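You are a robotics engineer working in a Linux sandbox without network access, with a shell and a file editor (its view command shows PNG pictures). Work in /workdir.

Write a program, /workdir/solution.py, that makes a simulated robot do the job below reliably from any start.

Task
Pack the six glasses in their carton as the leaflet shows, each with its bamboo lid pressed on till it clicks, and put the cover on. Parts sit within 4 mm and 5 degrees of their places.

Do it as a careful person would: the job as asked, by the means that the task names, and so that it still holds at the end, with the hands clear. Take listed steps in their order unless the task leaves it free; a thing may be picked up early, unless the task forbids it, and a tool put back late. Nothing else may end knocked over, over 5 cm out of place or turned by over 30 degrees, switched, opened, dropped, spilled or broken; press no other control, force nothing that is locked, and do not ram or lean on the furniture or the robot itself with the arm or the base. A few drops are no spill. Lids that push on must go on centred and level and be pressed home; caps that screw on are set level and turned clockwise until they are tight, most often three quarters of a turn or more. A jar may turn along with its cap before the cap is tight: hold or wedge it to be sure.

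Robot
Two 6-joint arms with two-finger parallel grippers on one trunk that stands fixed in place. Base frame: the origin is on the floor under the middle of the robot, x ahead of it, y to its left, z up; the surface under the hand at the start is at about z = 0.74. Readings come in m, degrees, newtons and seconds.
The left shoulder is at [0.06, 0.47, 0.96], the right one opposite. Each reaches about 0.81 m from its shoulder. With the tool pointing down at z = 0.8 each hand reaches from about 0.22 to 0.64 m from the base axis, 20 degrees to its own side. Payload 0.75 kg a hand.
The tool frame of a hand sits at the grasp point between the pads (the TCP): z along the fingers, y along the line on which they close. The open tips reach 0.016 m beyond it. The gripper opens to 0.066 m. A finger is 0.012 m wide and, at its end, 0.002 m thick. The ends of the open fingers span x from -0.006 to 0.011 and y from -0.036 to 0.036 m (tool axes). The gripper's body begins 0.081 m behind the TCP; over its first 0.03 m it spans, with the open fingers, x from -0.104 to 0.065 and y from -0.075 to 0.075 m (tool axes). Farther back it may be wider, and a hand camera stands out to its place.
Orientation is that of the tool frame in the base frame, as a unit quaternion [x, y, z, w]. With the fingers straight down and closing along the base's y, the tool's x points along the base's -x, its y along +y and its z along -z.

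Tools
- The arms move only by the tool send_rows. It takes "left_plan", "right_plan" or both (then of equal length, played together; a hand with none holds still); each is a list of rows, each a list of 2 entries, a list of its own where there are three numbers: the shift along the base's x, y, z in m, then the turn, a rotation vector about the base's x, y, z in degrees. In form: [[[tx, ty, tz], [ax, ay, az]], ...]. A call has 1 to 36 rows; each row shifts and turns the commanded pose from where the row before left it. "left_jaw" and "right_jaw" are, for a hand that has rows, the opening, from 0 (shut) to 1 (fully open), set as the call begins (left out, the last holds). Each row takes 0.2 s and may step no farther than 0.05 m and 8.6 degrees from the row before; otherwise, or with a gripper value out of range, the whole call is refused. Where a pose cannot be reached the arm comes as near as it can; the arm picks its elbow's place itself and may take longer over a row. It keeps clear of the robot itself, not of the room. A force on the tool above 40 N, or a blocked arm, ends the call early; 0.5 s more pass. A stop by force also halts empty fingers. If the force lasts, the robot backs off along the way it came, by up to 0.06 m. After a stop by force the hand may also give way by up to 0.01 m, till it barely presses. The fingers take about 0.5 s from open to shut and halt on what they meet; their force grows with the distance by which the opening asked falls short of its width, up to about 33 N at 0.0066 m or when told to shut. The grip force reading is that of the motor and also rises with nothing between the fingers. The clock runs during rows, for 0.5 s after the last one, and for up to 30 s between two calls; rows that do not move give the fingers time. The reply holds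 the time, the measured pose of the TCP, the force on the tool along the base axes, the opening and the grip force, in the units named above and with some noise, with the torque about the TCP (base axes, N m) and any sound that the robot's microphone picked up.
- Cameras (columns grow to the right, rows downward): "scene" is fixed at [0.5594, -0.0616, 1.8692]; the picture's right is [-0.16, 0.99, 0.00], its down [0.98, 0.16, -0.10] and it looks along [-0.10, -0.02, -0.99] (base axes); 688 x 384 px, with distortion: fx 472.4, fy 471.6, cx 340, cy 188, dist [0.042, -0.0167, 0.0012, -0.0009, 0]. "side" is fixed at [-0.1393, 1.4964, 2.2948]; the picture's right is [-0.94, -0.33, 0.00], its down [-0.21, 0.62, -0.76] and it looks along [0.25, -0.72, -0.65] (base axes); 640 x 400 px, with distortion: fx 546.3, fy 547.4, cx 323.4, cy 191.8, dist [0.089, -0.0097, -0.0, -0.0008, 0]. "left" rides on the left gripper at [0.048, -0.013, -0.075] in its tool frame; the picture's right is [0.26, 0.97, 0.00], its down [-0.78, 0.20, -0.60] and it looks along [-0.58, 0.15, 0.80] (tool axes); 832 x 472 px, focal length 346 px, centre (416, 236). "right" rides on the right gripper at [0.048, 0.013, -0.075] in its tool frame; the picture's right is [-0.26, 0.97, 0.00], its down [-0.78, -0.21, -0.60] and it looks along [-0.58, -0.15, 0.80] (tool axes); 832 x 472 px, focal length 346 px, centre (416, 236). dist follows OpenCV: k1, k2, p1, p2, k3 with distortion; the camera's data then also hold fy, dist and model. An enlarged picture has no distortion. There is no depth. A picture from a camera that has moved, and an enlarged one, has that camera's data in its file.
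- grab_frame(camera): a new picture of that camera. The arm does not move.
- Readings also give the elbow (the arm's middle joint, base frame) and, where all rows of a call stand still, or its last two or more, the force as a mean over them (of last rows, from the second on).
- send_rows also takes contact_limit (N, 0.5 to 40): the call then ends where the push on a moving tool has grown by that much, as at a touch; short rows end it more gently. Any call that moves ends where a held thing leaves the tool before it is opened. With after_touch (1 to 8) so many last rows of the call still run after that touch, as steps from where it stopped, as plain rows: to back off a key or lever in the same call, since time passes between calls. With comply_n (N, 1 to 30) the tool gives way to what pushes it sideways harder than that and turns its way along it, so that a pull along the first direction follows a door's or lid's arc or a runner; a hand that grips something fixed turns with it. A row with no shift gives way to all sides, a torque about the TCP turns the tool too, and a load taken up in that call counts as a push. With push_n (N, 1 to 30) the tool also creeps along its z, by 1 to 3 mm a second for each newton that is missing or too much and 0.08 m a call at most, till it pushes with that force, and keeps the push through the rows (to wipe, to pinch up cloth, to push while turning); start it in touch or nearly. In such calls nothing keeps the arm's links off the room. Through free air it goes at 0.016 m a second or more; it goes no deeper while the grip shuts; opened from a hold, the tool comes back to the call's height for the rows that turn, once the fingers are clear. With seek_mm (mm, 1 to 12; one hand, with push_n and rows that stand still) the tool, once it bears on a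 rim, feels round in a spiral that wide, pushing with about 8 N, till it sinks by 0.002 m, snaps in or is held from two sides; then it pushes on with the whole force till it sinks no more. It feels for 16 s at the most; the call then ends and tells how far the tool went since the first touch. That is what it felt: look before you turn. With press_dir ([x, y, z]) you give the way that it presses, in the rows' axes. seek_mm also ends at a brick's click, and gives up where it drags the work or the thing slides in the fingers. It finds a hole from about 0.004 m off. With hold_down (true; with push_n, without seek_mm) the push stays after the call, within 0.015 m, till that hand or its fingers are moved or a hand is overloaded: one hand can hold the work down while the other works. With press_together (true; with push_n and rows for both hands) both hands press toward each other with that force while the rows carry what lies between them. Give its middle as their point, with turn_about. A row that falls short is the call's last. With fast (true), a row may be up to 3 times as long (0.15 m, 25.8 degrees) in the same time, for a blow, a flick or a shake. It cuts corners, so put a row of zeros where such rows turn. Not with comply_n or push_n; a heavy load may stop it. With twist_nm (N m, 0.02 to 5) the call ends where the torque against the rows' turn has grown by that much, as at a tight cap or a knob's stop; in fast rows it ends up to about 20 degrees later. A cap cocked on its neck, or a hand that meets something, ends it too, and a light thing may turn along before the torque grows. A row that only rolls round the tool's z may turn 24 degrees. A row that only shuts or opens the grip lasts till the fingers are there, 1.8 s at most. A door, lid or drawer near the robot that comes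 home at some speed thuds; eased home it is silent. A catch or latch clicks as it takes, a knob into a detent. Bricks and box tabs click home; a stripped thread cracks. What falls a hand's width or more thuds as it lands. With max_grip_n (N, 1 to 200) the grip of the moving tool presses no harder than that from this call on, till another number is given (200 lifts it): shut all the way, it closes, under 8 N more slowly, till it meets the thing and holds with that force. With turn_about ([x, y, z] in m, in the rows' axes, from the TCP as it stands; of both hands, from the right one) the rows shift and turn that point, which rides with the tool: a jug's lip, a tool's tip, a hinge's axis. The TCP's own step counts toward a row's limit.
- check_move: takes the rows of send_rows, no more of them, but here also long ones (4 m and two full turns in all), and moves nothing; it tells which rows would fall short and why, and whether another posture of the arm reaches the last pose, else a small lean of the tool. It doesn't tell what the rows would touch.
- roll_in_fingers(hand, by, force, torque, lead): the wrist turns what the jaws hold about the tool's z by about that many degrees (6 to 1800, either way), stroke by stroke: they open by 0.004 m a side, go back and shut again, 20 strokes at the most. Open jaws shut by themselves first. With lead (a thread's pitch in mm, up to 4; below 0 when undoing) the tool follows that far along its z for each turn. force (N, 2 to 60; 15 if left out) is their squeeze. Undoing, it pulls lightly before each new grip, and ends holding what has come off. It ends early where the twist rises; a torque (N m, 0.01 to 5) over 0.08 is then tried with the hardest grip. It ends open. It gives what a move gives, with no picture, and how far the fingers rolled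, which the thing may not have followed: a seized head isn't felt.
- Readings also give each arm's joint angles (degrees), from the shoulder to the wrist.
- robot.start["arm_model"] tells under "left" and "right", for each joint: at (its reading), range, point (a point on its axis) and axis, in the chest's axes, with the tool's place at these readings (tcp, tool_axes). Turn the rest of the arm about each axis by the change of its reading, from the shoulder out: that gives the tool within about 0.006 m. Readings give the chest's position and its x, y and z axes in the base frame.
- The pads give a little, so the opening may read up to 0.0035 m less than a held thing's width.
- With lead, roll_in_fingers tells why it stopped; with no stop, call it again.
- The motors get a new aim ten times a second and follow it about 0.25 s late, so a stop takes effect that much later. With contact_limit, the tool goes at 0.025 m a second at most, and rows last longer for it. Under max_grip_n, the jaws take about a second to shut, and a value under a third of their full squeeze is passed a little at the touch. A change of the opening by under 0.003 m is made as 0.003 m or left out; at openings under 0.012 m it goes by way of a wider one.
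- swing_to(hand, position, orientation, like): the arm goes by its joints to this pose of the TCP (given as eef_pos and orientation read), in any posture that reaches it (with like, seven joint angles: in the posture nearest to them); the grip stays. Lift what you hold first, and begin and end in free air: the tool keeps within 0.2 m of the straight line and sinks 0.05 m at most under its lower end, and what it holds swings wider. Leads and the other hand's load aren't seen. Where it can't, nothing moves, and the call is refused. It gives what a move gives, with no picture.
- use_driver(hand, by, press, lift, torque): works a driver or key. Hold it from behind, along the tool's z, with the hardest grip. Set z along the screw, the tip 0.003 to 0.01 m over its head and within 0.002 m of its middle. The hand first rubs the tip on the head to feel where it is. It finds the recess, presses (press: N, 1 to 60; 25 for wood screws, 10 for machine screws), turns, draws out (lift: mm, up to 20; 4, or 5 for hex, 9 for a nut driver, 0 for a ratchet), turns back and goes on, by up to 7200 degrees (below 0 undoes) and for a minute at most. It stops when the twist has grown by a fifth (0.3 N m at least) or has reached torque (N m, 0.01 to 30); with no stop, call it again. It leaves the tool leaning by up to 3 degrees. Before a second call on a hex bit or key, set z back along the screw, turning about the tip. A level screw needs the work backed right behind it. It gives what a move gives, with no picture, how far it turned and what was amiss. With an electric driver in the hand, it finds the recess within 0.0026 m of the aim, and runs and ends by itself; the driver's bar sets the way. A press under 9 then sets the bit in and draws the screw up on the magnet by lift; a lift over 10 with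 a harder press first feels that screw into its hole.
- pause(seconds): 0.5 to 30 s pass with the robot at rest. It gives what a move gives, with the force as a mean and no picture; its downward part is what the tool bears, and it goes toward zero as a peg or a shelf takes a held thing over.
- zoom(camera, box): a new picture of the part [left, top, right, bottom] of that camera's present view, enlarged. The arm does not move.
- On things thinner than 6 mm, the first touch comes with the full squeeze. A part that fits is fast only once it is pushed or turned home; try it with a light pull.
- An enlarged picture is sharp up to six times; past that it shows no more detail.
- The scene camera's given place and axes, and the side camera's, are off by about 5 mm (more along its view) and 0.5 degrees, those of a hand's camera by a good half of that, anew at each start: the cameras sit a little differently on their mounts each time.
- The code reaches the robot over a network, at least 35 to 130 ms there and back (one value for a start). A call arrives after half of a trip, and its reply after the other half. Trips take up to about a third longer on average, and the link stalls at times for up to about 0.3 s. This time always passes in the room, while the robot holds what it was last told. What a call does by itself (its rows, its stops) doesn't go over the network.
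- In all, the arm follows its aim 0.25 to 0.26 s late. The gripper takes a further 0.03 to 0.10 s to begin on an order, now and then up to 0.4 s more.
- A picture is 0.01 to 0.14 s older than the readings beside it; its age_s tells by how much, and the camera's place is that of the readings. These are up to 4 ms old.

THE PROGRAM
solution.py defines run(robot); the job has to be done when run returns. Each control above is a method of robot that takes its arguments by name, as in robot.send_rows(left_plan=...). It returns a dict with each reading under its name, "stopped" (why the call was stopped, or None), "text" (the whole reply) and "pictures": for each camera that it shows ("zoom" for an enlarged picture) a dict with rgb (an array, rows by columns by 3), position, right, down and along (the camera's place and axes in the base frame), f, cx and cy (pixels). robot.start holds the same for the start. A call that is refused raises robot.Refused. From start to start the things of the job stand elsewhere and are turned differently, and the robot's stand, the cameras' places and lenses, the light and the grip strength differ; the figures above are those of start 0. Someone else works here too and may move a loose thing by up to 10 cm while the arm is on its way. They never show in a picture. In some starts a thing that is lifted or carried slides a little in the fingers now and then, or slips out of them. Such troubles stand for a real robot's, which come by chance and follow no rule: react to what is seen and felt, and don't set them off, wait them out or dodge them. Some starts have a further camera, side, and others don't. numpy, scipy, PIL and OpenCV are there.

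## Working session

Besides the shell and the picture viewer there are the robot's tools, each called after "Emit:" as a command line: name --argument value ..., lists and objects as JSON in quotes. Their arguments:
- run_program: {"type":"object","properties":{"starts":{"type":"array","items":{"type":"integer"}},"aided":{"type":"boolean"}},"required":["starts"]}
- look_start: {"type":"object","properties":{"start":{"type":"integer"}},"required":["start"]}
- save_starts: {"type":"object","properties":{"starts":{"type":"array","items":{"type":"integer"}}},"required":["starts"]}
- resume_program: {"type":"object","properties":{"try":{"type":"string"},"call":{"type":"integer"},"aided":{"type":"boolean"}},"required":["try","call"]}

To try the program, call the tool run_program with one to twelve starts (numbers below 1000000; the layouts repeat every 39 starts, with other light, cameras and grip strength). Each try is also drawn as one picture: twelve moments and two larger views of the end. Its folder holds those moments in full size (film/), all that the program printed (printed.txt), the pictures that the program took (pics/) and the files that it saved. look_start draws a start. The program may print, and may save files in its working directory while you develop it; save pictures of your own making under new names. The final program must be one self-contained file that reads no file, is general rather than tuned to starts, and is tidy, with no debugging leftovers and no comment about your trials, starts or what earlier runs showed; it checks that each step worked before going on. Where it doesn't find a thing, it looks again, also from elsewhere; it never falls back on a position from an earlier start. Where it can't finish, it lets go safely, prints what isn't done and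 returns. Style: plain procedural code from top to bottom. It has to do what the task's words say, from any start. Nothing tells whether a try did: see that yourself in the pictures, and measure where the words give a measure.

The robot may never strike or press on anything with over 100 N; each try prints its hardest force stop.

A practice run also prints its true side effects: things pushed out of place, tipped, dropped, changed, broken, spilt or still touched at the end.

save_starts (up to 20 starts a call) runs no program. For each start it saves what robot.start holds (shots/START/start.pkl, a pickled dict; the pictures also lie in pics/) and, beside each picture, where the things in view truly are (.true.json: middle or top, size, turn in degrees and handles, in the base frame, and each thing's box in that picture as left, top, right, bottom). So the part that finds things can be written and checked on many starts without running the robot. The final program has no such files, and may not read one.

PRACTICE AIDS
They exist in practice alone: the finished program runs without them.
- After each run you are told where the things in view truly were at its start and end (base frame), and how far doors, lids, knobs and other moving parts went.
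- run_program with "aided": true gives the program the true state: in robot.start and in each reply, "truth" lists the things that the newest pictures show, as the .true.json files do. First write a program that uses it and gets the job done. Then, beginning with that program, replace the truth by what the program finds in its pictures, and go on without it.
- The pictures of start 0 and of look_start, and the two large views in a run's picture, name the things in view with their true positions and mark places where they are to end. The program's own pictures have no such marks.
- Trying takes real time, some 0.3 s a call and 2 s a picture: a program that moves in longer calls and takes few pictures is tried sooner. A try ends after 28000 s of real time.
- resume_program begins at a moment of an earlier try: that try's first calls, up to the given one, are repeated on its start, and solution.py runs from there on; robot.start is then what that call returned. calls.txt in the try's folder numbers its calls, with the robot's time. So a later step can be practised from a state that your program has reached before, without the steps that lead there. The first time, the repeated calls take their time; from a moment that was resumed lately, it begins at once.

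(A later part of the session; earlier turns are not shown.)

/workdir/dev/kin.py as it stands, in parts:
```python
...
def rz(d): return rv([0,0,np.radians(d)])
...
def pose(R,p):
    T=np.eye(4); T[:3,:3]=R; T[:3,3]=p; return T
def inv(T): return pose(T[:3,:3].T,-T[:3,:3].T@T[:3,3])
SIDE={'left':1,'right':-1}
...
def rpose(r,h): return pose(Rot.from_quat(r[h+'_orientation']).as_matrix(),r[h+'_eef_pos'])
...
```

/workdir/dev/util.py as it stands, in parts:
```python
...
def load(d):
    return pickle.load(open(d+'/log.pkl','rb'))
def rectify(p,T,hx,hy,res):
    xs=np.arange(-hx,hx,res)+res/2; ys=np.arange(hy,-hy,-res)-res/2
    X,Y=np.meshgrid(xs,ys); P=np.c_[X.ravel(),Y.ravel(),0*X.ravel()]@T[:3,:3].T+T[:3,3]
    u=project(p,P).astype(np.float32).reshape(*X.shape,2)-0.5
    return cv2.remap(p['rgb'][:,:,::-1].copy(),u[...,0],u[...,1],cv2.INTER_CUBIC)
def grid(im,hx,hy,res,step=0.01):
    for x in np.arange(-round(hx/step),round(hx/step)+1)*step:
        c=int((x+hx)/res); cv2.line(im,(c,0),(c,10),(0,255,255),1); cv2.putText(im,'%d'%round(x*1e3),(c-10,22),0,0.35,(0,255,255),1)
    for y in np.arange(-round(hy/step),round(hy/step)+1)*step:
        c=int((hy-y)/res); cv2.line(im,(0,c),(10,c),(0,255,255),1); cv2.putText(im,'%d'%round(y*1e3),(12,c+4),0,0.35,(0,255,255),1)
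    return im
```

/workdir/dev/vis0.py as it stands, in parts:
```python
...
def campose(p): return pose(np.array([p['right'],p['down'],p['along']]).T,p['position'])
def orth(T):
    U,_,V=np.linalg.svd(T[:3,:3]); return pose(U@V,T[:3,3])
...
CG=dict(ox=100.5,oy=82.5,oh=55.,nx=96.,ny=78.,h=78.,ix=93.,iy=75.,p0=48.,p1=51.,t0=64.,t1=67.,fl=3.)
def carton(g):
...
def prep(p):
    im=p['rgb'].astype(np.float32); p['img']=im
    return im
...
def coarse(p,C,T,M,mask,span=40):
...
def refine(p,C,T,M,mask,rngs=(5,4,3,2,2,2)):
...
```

View /workdir/v/a.png

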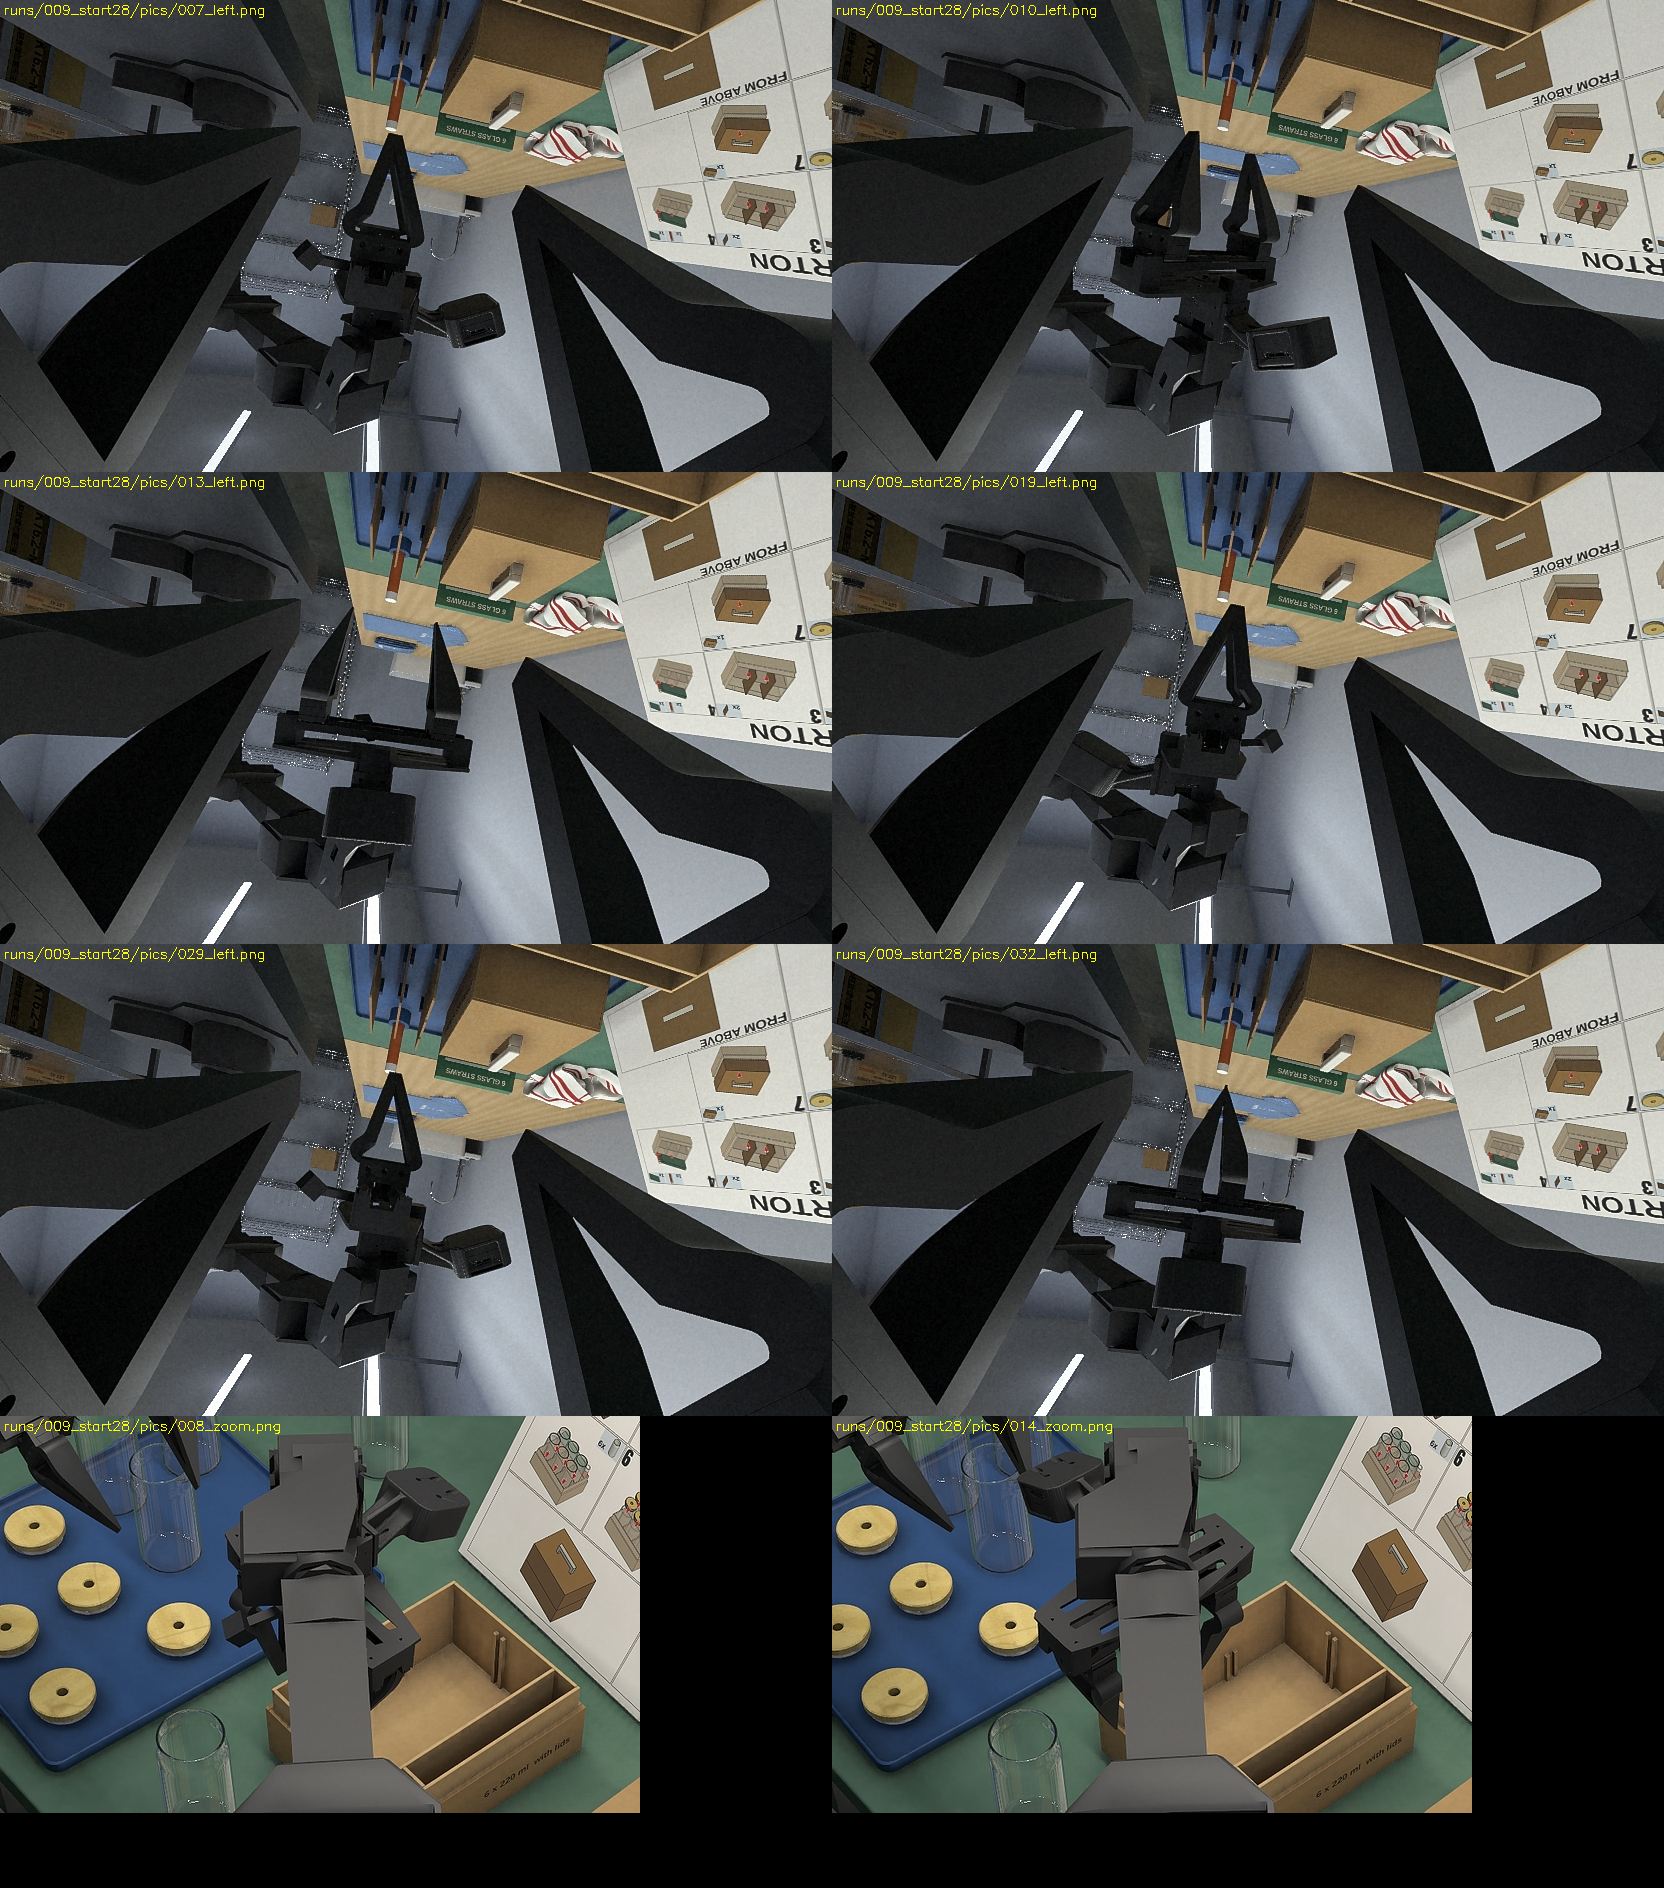

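View /workdir/v/b.png

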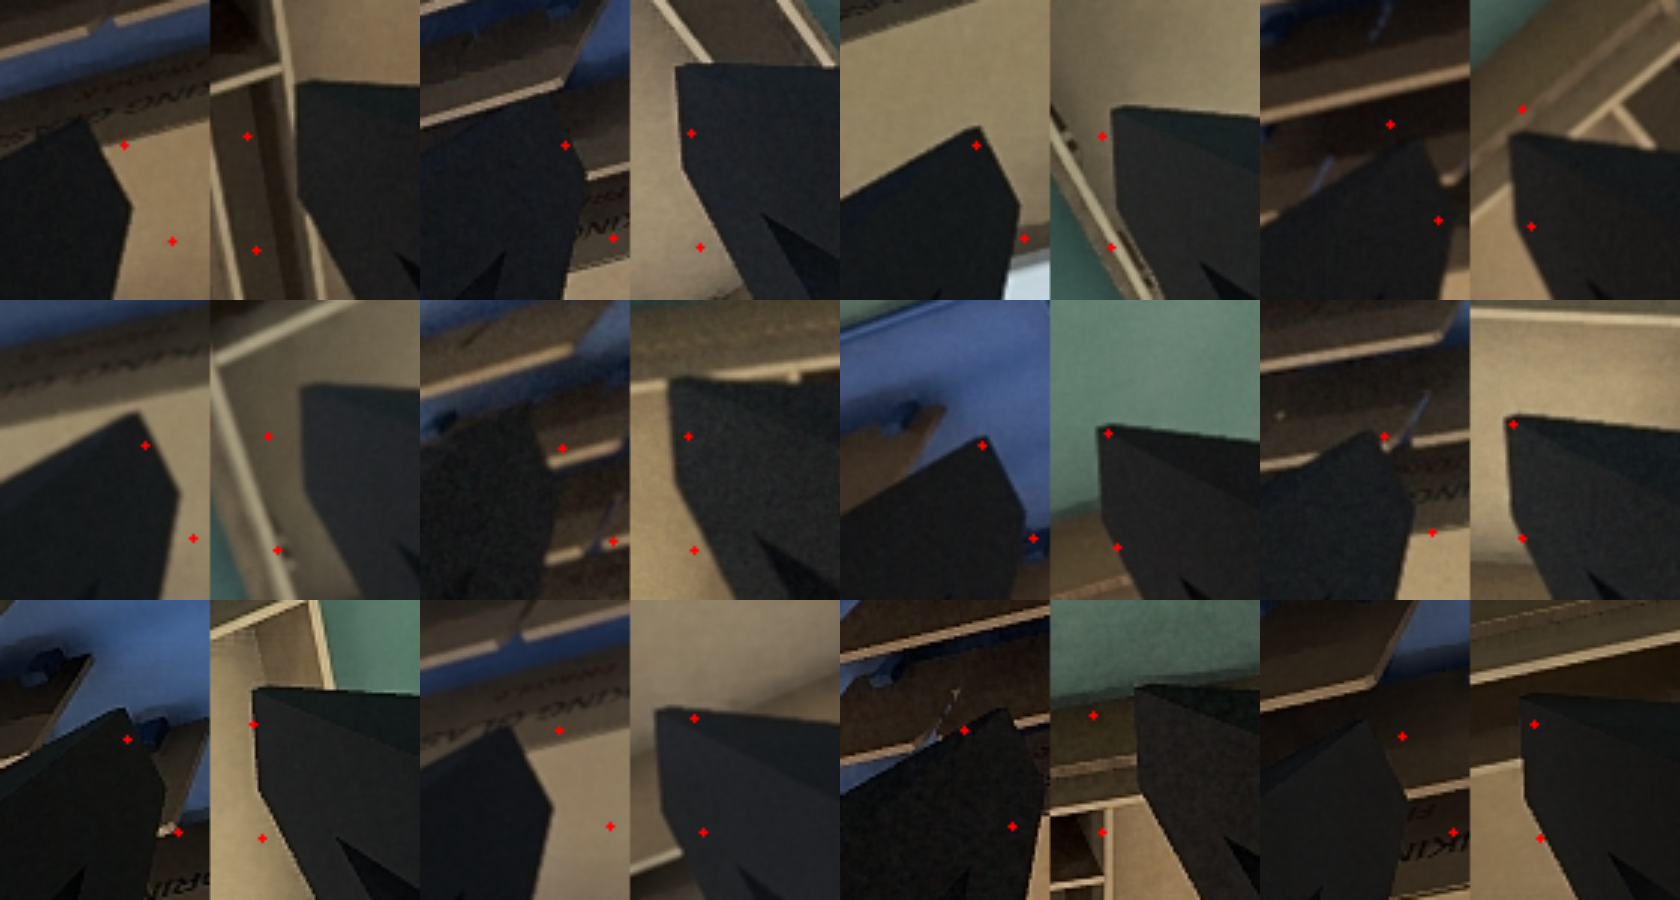

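```bash
cd /workdir; cat > t1.py <<'EOF'
from dev.util import *
st,L=load('runs/009_start28')
ims=[]
for e in L:
    if e[0]=='pic' and e[1]=='own' and e[2]=='left':
        im=e[3]['rgb'][:,:,::-1].astype(np.float32)/255; im=(im**0.55*255).astype(np.uint8).copy()
        for x in range(0,832,100): cv2.line(im,(x,0),(x,8),(0,255,255)); 
        for y in range(0,472,100): cv2.line(im,(0,y),(8,y),(0,255,255))
        ims.append(im); print(e[4]['left_width'])
cv2.imwrite('v/a.png',np.vstack([np.hstack(ims[0:2]),np.hstack([ims[3],ims[5]])]))
for s in range(0,39,3):
    st=pickle.load(open(f'shots/{s}/start.pkl','rb'))
    o=[]
    for h in SIDE:
        p=st['pictures'][h]; C=pose(np.array([p['right'],p['down'],p['along']]).T,p['position']); X=inv(rpose(st,h))@C
        o+=[np.round(X[:3,3]*1e3,1),np.round(X[:3,2],3),p['f']]
    print(s,*o)
EOF
python3 t1.py
```

```text
0.066
0.053
0.0399
0.026
0.0129
0.0
0 [ 48.4 -12.  -74.7] [-0.575  0.154  0.803] 346.2 [ 48.7  14.1 -74.7] [-0.576 -0.152  0.803] 346.2
3 [ 47.1 -13.1 -74.6] [-0.576  0.153  0.803] 346.2 [ 46.7  12.6 -75. ] [-0.575 -0.152  0.803] 346.2
6 [ 48.7 -13.4 -74.7] [-0.577  0.153  0.802] 346.2 [ 49.3  12.4 -74.9] [-0.577 -0.153  0.802] 346.2
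9 [ 47.6 -13.5 -74.6] [-0.576  0.154  0.803] 346.2 [ 47.4  11.7 -74.7] [-0.575 -0.152  0.804] 346.2
12 [ 48.7 -13.4 -74.9] [-0.576  0.153  0.803] 346.2 [ 49.2  11.8 -75. ] [-0.577 -0.153  0.802] 346.2
15 [ 47.8 -12.1 -74.7] [-0.577  0.153  0.803] 346.2 [ 47.3  13.4 -74.8] [-0.577 -0.153  0.803] 346.2
18 [ 47.5 -12.  -74.7] [-0.577  0.153  0.803] 346.2 [ 47.9  14.  -74.8] [-0.577 -0.154  0.802] 346.2
21 [ 49.1 -12.6 -74.5] [-0.578  0.154  0.801] 346.2 [ 49.2  12.8 -74.7] [-0.578 -0.154  0.801] 346.2
24 [ 48.8 -12.6 -74.6] [-0.577  0.153  0.802] 346.2 [ 49.   12.9 -74.5] [-0.576 -0.154  0.803] 346.2
27 [ 48.  -11.7 -74.7] [-0.575  0.153  0.803] 346.2 [ 47.6  14.1 -75. ] [-0.576 -0.154  0.803] 346.2
30 [ 47.5 -12.4 -74.7] [-0.577  0.154  0.802] 346.2 [ 47.2  12.9 -74.7] [-0.577 -0.154  0.802] 346.2
33 [ 49.1 -13.  -74.8] [-0.575  0.152  0.804] 346.2 [ 49.6  12.8 -75.1] [-0.576 -0.155  0.803] 346.2
36 [ 47.5 -13.2 -74.6] [-0.576  0.153  0.803] 346.2 [ 47.2  12.2 -74.9] [-0.575 -0.153  0.804] 346.2
```

View /workdir/v/a.png

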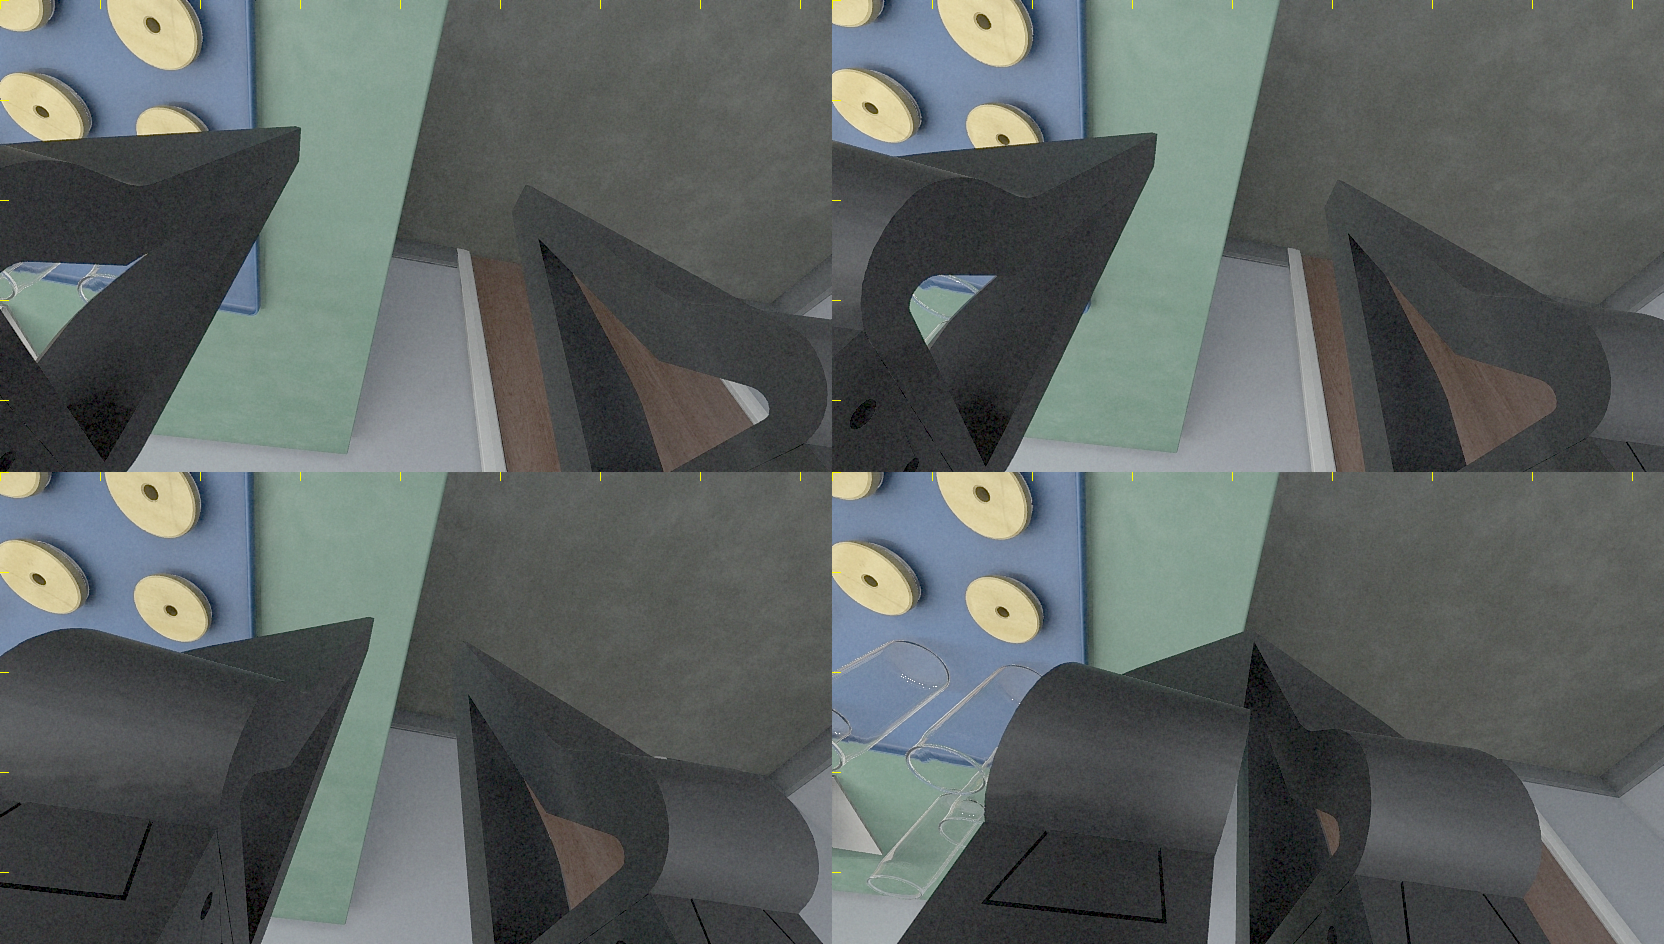

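```bash
cd /workdir; cat > t1.py <<'EOF'
from dev.util import *
from vis0 import *
st,L=load('runs/008_start8')
tr=st['truth']; c=tr[0]; T=pose(rz(c['yaw']),[*c['centre'][:2],0.74])
P={(e[2],e[1]):e[3] for e in L if e[0]=='pic'}
ims=[]
cv=[t for t in tr if 'cover' in t['name']][0]; g=tr[2]
def fix(p,ref):
    prep(ref); C0=orth(campose(ref)); M=carton(CG); C=coarse(ref,C0,T,M,None); C,_,_=refine(ref,C,T,M,None)
    q=dict(p); q.update(position=C[:3,3],right=C[:3,0],down=C[:3,1],along=C[:3,2]); return q
a=fix(P['scene','rtray'],P['scene','carton']); b=fix(P['scene','ltray'],P['scene','carton'])
ims.append(grid(rectify(a,pose(rz(-90.7),[cv['centre'][0]-0.07,cv['centre'][1]-0.02,0.754]),0.2,0.2,0.0004),0.2,0.2,0.0004,0.02))
ims.append(grid(rectify(b,pose(rz(-90.6),[g['centre'][0]-0.04,g['centre'][1],0.754]),0.2,0.2,0.0004),0.2,0.2,0.0004,0.02))
cv2.imwrite('v/a.png',np.hstack(ims))
EOF
python3 t1.py
```

```text
(no output)
```

View /workdir/v/a.png

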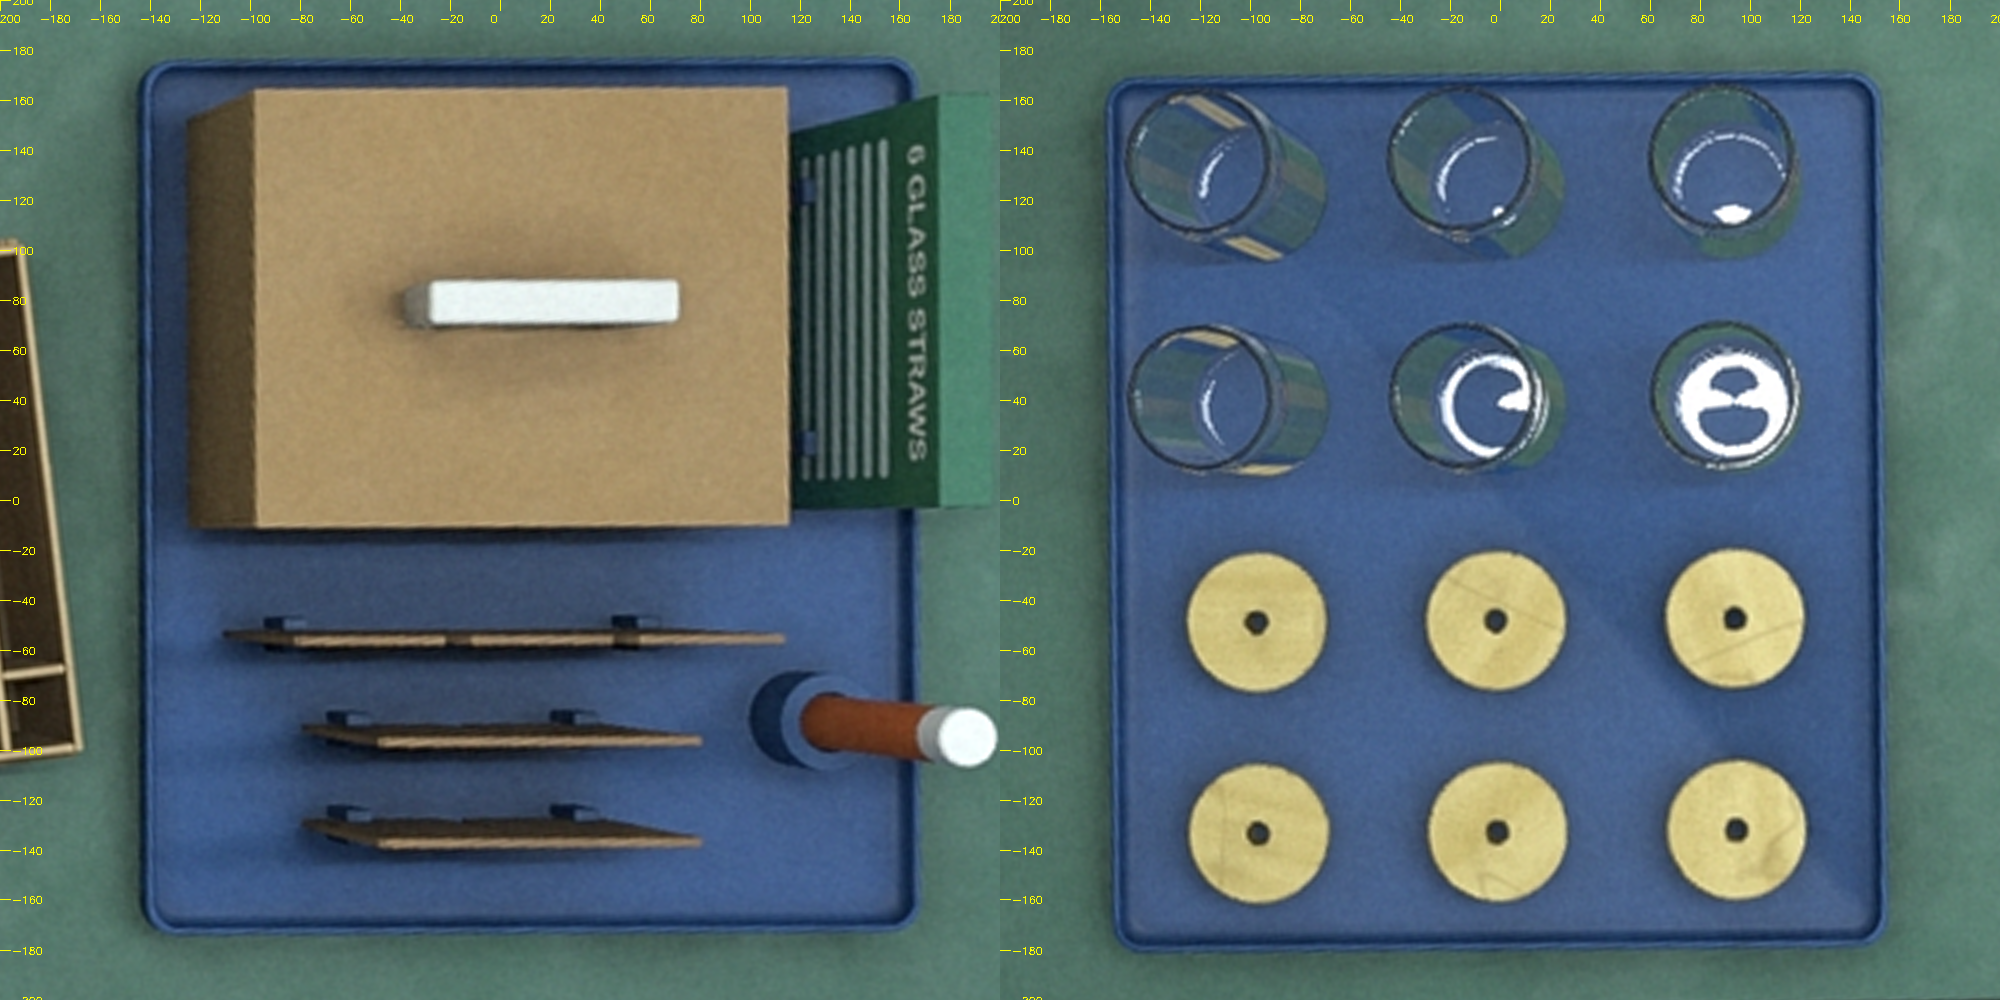

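```bash
mkdir -p /workdir/src && cd /workdir; cat > t1.py <<'EOF'
from dev.util import *
from scipy.optimize import least_squares
C=pose(np.array([[0.2566,0.9665,0],[-0.7757,0.2060,-0.5966],[-0.5766,0.1531,0.8026]]).T,[0.048,-0.013,-0.075])
def pr(C,X):
    Y=(np.array(X)-C[:3,3])@C[:3,:3]; return np.array([416+346.2*Y[0]/Y[2],236+346.2*Y[1]/Y[2]])
def ray(C,u): return C[:3,:3]@np.array([(u[0]-416)/346.2,(u[1]-236)/346.2,1])
# (w, side, pixel)
A=[(0.066,-1,(301,128)),(0.053,-1,(325,134)),(0.026,-1,(374,147)),(0.066,1,(524,185)),(0.053,1,(505,180)),(0.026,1,(463,169))]
B=[(0.066,-1,(299,161)),(0.053,-1,(322,166)),(0.026,-1,(368,178)),(0.066,1,(513,211)),(0.053,1,(494,207)),(0.026,1,(453,197))]
def res(v):
    c=C.copy(); c[1,3]+=v[4]
    return np.concatenate([pr(c,[v[0],s*w/2,v[1]])-u for w,s,u in A]+[pr(c,[v[2],s*w/2,v[3]])-u for w,s,u in B])
r=least_squares(res,[0.006,0.016,-0.006,0.016,0]); print(r.x,np.round(r.fun,1))
c=C.copy(); c[1,3]+=r.x[4]
def line(obs,p0,z):
    def res(v):
        o=[]
        for w,s,u in obs:
            a=pr(c,[p0[0],s*(w/2+p0[1]),p0[2]]); b=pr(c,[v[0],s*(w/2+v[1]),z]); d=(b-a)/np.linalg.norm(b-a); e=np.array(u)-a
            o.append(d[0]*e[1]-d[1]*e[0])
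        return o
    q=least_squares(res,[0,0.005]); print(q.x,np.round(q.fun,1))
line([(0.066,-1,(128,470)),(0.053,-1,(170,470)),(0.026,-1,(262,470)),(0.066,1,(560,470)),(0.053,1,(534,470)),(0.026,1,(473,470))],[r.x[2],0,r.x[3]],-0.04)
line([(0.066,-1,(0,145)),(0.053,-1,(65,157)),(0.026,-1,(185,180)),(0.066,1,(770,305)),(0.053,1,(722,298)),(0.026,1,(650,284)),(0,-1,(290,203)),(0,1,(572,265))],[r.x[0],0.001,r.x[1]],-0.04)
EOF
python3 t1.py
```

```text
[ 0.0085  0.0175 -0.0007  0.0166  0.0016] [ 0.4  0.8  0.6  0.8  0.2 -0.1  1.3 -0.5  0.2 -0.5 -0.8 -0.2 -0.6 -0.1 -0.5  0.3 -0.  -0.8  0.1  0.3 -0.3 -0.2 -0.6  0.1]
[-0.0224  0.0061] [ 1.   3.  -2.6  1.8  0.2  0.5]
[0.0214 0.0232] [-1.8 -0.7  1.7 -6.3  0.9  2.6  0.9  2.5]
```

```bash
cd /workdir && ls -la . dev src v runs && cat dev/kin.py dev/mot.py dev/util.py
```

```text
.:
total 56
drwxr-xr-x  9 agent agent 4096 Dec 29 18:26 .
drwxr-xr-x 22 root  root  4096 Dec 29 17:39 ..
drwxr-xr-x  2 agent agent 4096 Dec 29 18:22 dev
drwxr-xr-x  2 agent agent 4096 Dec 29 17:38 pics
drwxr-xr-x 13 agent agent 4096 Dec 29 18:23 runs
-rw-r--r--  1 agent agent  699 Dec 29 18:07 sheet.py
drwxr-xr-x 41 agent agent 4096 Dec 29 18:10 shots
-rw-r--r--  1 agent agent 5391 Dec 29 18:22 solution.py
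drwxr-xr-x  2 agent agent 4096 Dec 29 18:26 src
drwxr-xr-x  3 agent agent 4096 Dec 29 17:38 start0
-rw-r--r--  1 agent agent 1165 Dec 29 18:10 summ.py
-rw-r--r--  1 agent agent 1565 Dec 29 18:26 t1.py
drwxr-xr-x  2 agent agent 4096 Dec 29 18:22 v

dev:
total 44
drwxr-xr-x 2 agent agent 4096 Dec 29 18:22 .
drwxr-xr-x 9 agent agent 4096 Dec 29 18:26 ..
-rw-r--r-- 1 agent agent 1552 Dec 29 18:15 e1.py
-rw-r--r-- 1 agent agent  999 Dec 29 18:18 e2.py
-rw-r--r-- 1 agent agent 2292 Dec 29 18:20 e3.py
-rw-r--r-- 1 agent agent  846 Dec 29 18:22 e4.py
-rw-r--r-- 1 agent agent 1979 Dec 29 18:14 kin.py
-rw-r--r-- 1 agent agent 2566 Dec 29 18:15 mot.py
-rw-r--r-- 1 agent agent 1316 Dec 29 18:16 util.py
-rw-r--r-- 1 agent agent 5883 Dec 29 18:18 vis0.py

runs:
total 52
drwxr-xr-x 13 agent agent 4096 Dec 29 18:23 .
drwxr-xr-x  9 agent agent 4096 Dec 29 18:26 ..
drwxr-xr-x  4 agent agent 4096 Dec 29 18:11 003_start6
drwxr-xr-x  3 agent agent 4096 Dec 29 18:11 004_start6
drwxr-xr-x  4 agent agent 4096 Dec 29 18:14 005_start0
drwxr-xr-x  4 agent agent 4096 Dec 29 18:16 006_start0
drwxr-xr-x  4 agent agent 4096 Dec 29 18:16 006_start1
drwxr-xr-x  4 agent agent 4096 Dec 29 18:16 006_start20
drwxr-xr-x  4 agent agent 4096 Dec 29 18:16 006_start9
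drwxr-xr-x  4 agent agent 4096 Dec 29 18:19 007_start0
drwxr-xr-x  4 agent agent 4096 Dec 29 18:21 008_start20
drwxr-xr-x  4 agent agent 4096 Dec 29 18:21 008_start8
drwxr-xr-x  4 agent agent 4096 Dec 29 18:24 009_start28

src:
total 8
drwxr-xr-x 2 agent agent 4096 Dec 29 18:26 .
drwxr-xr-x 9 agent agent 4096 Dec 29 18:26 ..

v:
total 288620
drwxr-xr-x 2 agent agent      4096 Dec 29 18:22 .
drwxr-xr-x 9 agent agent      4096 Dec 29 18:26 ..
-rw-r--r-- 1 agent agent   2106728 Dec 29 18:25 a.png
-rw-r--r-- 1 agent agent   1408318 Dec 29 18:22 b.png
-rw-r--r-- 1 agent agent 292012386 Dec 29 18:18 data.pkl
import numpy as np, time, pickle, os
from scipy.spatial.transform import Rotation as Rot
def rv(v): return Rot.from_rotvec(v).as_matrix()
def logr(R): return Rot.from_matrix(R).as_rotvec()
def rz(d): return rv([0,0,np.radians(d)])
def ry(d): return rv([0,np.radians(d),0])
def rx(d): return rv([np.radians(d),0,0])
def pose(R,p):
    T=np.eye(4); T[:3,:3]=R; T[:3,3]=p; return T
def inv(T): return pose(T[:3,:3].T,-T[:3,:3].T@T[:3,3])
SIDE={'left':1,'right':-1}
def shoulder(h): return np.array([0.06,0.47*SIDE[h],0.96])
UP=np.hypot(0.06,0.3); OFF=np.degrees(np.arctan2(0.06,0.3)); FORE=0.3; TOOL=0.2
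def fk(h,q,frames=False):
    """q: 6 joint angles in degrees"""
    m=-SIDE[h]
    R1=rz(m*q[0]); p=shoulder(h)
    R2=R1@ry(q[1]); e=p+R2@[0.06,0,0.3]
    R3=R2@ry(q[2]); w=e+R3@[0,0,FORE]
    R4=R3@rz(m*q[3]); R5=R4@ry(q[4]); R6=R5@rz(m*q[5])
    T=pose(R6,w+R6@[0,0,TOOL])
    if frames: return T,[p,p,e,w,w,w],[m*R1[:,2],R1[:,1],R2[:,1],m*R3[:,2],R4[:,1],m*R5[:,2]]
    return T
def ik(h,T,near=None):
    m=-SIDE[h]
    w=T[:3,3]-TOOL*T[:3,2]-shoulder(h)
    q1=np.degrees(np.arctan2(w[1],w[0])); r=np.hypot(w[0],w[1]); d=np.linalg.norm(w)
    if d>UP+FORE: return None
    bend=np.degrees(np.arccos((d*d-UP*UP-FORE*FORE)/(2*UP*FORE)))
    a=np.degrees(np.arctan2(r,w[2]))-np.degrees(np.arctan2(FORE*np.sin(np.radians(bend)),UP+FORE*np.cos(np.radians(bend))))
    q2=a-OFF; q3=bend+OFF
    M=(rz(q1)@ry(q2+q3)).T@T[:3,:3]
    q5=np.degrees(np.arccos(np.clip(M[2,2],-1,1)))
    q4=np.degrees(np.arctan2(M[1,2],M[0,2])); q6=np.degrees(np.arctan2(M[2,1],-M[2,0]))
    return np.array([m*q1,q2,q3,m*q4,q5,m*q6])
def jac(h,q):
    T,P,A=fk(h,q,True)
    return np.array([np.r_[np.cross(a,T[:3,3]-p),a] for p,a in zip(P,A)]).T
def rpose(r,h): return pose(Rot.from_quat(r[h+'_orientation']).as_matrix(),r[h+'_eef_pos'])
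def rq(r,h): return np.delete(np.array(r[h+'_joint angles'],float),2)
DOWN=np.diag([-1.,1,-1])
def tool(p,yaw=0,tilt=0): return pose(rz(yaw)@ry(-tilt)@DOWN,p)
import cv2
G={}
LOG=[]
def begin(robot):
    G['robot']=robot; G['r']=robot.start; G['cmd']={h:rpose(robot.start,h) for h in SIDE}
    G['truth']=robot.start.get('truth')
def send(**k):
    r=G['robot'].send_rows(**k); G['r']=r
    LOG.append(('move',{a:b for a,b in k.items() if 'plan' not in a},{h:G['cmd'][h].copy() for h in SIDE},{a:b for a,b in r.items() if a!='pictures'}))
    return r
def rows_between(A,B,n):
    dp=B[:3,3]-A[:3,3]; dr=np.degrees(logr(B[:3,:3]@A[:3,:3].T))
    s=np.linspace(0,1,n+1); s=0.5*s+0.5*(0.5-0.5*np.cos(np.pi*s))
    return [[list(map(float,dp*d)),list(map(float,dr*d))] for d in np.diff(s)]
def goto(h,T,jaw=None,step=0.035,turn=6.3,still=0,**k):
    A=G['cmd'][h]
    n=int(np.ceil(max(np.linalg.norm(T[:3,3]-A[:3,3])/step,np.degrees(np.linalg.norm(logr(T[:3,:3]@A[:3,:3].T)))/turn,1)))
    rows=rows_between(A,T,n)+[[[0,0,0],[0,0,0]]]*still
    if jaw is not None: k[h+'_jaw']=jaw
    G['cmd'][h]=T.copy()
    for i in range(0,len(rows),36):
        r=send(**{h+'_plan':rows[i:i+36]},**k)
        if r['stopped']:
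            print('STOP',h,r['stopped']); G['cmd'][h]=rpose(r,h); break
    return r
def snap(cam,tag='',box=None):
    r=G['robot'].grab_frame(camera=cam) if box is None else G['robot'].zoom(camera=cam,box=[int(b) for b in box])
    p=r['pictures'][cam if box is None else 'zoom']
    LOG.append(('pic',tag,cam,p,{a:b for a,b in G['r'].items() if a!='pictures'},r.get('truth')))
    return p
def project(p,X):
    X=np.atleast_2d(X)-p['position']; x=X@p['right']/(X@p['along']); y=X@p['down']/(X@p['along'])
    if 'dist' in p:
        k1,k2,p1,p2,k3=p['dist']; r2=x*x+y*y; g=1+k1*r2+k2*r2**2+k3*r2**3
        x,y=x*g+2*p1*x*y+p2*(r2+2*x*x),y*g+p1*(r2+2*y*y)+2*p2*x*y
    return np.c_[p['cx']+p['f']*x,p['cy']+p.get('fy',p['f'])*y]
def zoom_at(cam,X,half,tag=''):
    p=G['robot'].start['pictures'][cam]; u=project(p,X)[0]; hh=half*p['f']/((np.array(X)-p['position'])@p['along'])
    H,W=p['rgb'].shape[:2]; hw=hh*W/H
    u[0]=np.clip(u[0],hw,W-hw); u[1]=np.clip(u[1],hh,H-hh)
    return snap(cam,tag,[u[0]-hw,u[1]-hh,u[0]+hw,u[1]+hh])
def things(name): return [t for t in G['truth'] if name in t['name']]
def save():
    pickle.dump((G['robot'].start,LOG),open('log.pkl','wb'))
def here(h): return rpose(G['r'],h)
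def show(h,tag=''):
    r=G['r']; T=here(h); C=G['cmd'][h]
    print(tag,h,'t',r['time'],'p',r[h+'_eef_pos'],'err mm',np.round(1e3*(T[:3,3]-C[:3,3]),1),np.round(np.degrees(logr(T[:3,:3]@C[:3,:3].T)),2),'F',r[h+'_contact_force'],'w',r[h+'_width'],r[h+'_grip_force'],r['stopped'],r.get('sound',''))
import sys; sys.path.insert(0,'/workdir/dev')
from kin import *
import cv2, glob, json
np.set_printoptions(precision=4,suppress=True,linewidth=170)
def project(p,X):
    X=np.atleast_2d(X)-p['position']; x=X@p['right']/(X@p['along']); y=X@p['down']/(X@p['along'])
    if 'dist' in p:
        k1,k2,p1,p2,k3=p['dist']; r2=x*x+y*y; g=1+k1*r2+k2*r2**2+k3*r2**3
        x,y=x*g+2*p1*x*y+p2*(r2+2*x*x),y*g+p1*(r2+2*y*y)+2*p2*x*y
    return np.c_[p['cx']+p['f']*x,p['cy']+p.get('fy',p['f'])*y]
def load(d):
    return pickle.load(open(d+'/log.pkl','rb'))
def rectify(p,T,hx,hy,res):
    xs=np.arange(-hx,hx,res)+res/2; ys=np.arange(hy,-hy,-res)-res/2
    X,Y=np.meshgrid(xs,ys); P=np.c_[X.ravel(),Y.ravel(),0*X.ravel()]@T[:3,:3].T+T[:3,3]
    u=project(p,P).astype(np.float32).reshape(*X.shape,2)-0.5
    return cv2.remap(p['rgb'][:,:,::-1].copy(),u[...,0],u[...,1],cv2.INTER_CUBIC)
def grid(im,hx,hy,res,step=0.01):
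    for x in np.arange(-round(hx/step),round(hx/step)+1)*step:
        c=int((x+hx)/res); cv2.line(im,(c,0),(c,10),(0,255,255),1); cv2.putText(im,'%d'%round(x*1e3),(c-10,22),0,0.35,(0,255,255),1)
    for y in np.arange(-round(hy/step),round(hy/step)+1)*step:
        c=int((hy-y)/res); cv2.line(im,(0,c),(10,c),(0,255,255),1); cv2.putText(im,'%d'%round(y*1e3),(12,c+4),0,0.35,(0,255,255),1)
    return im
```

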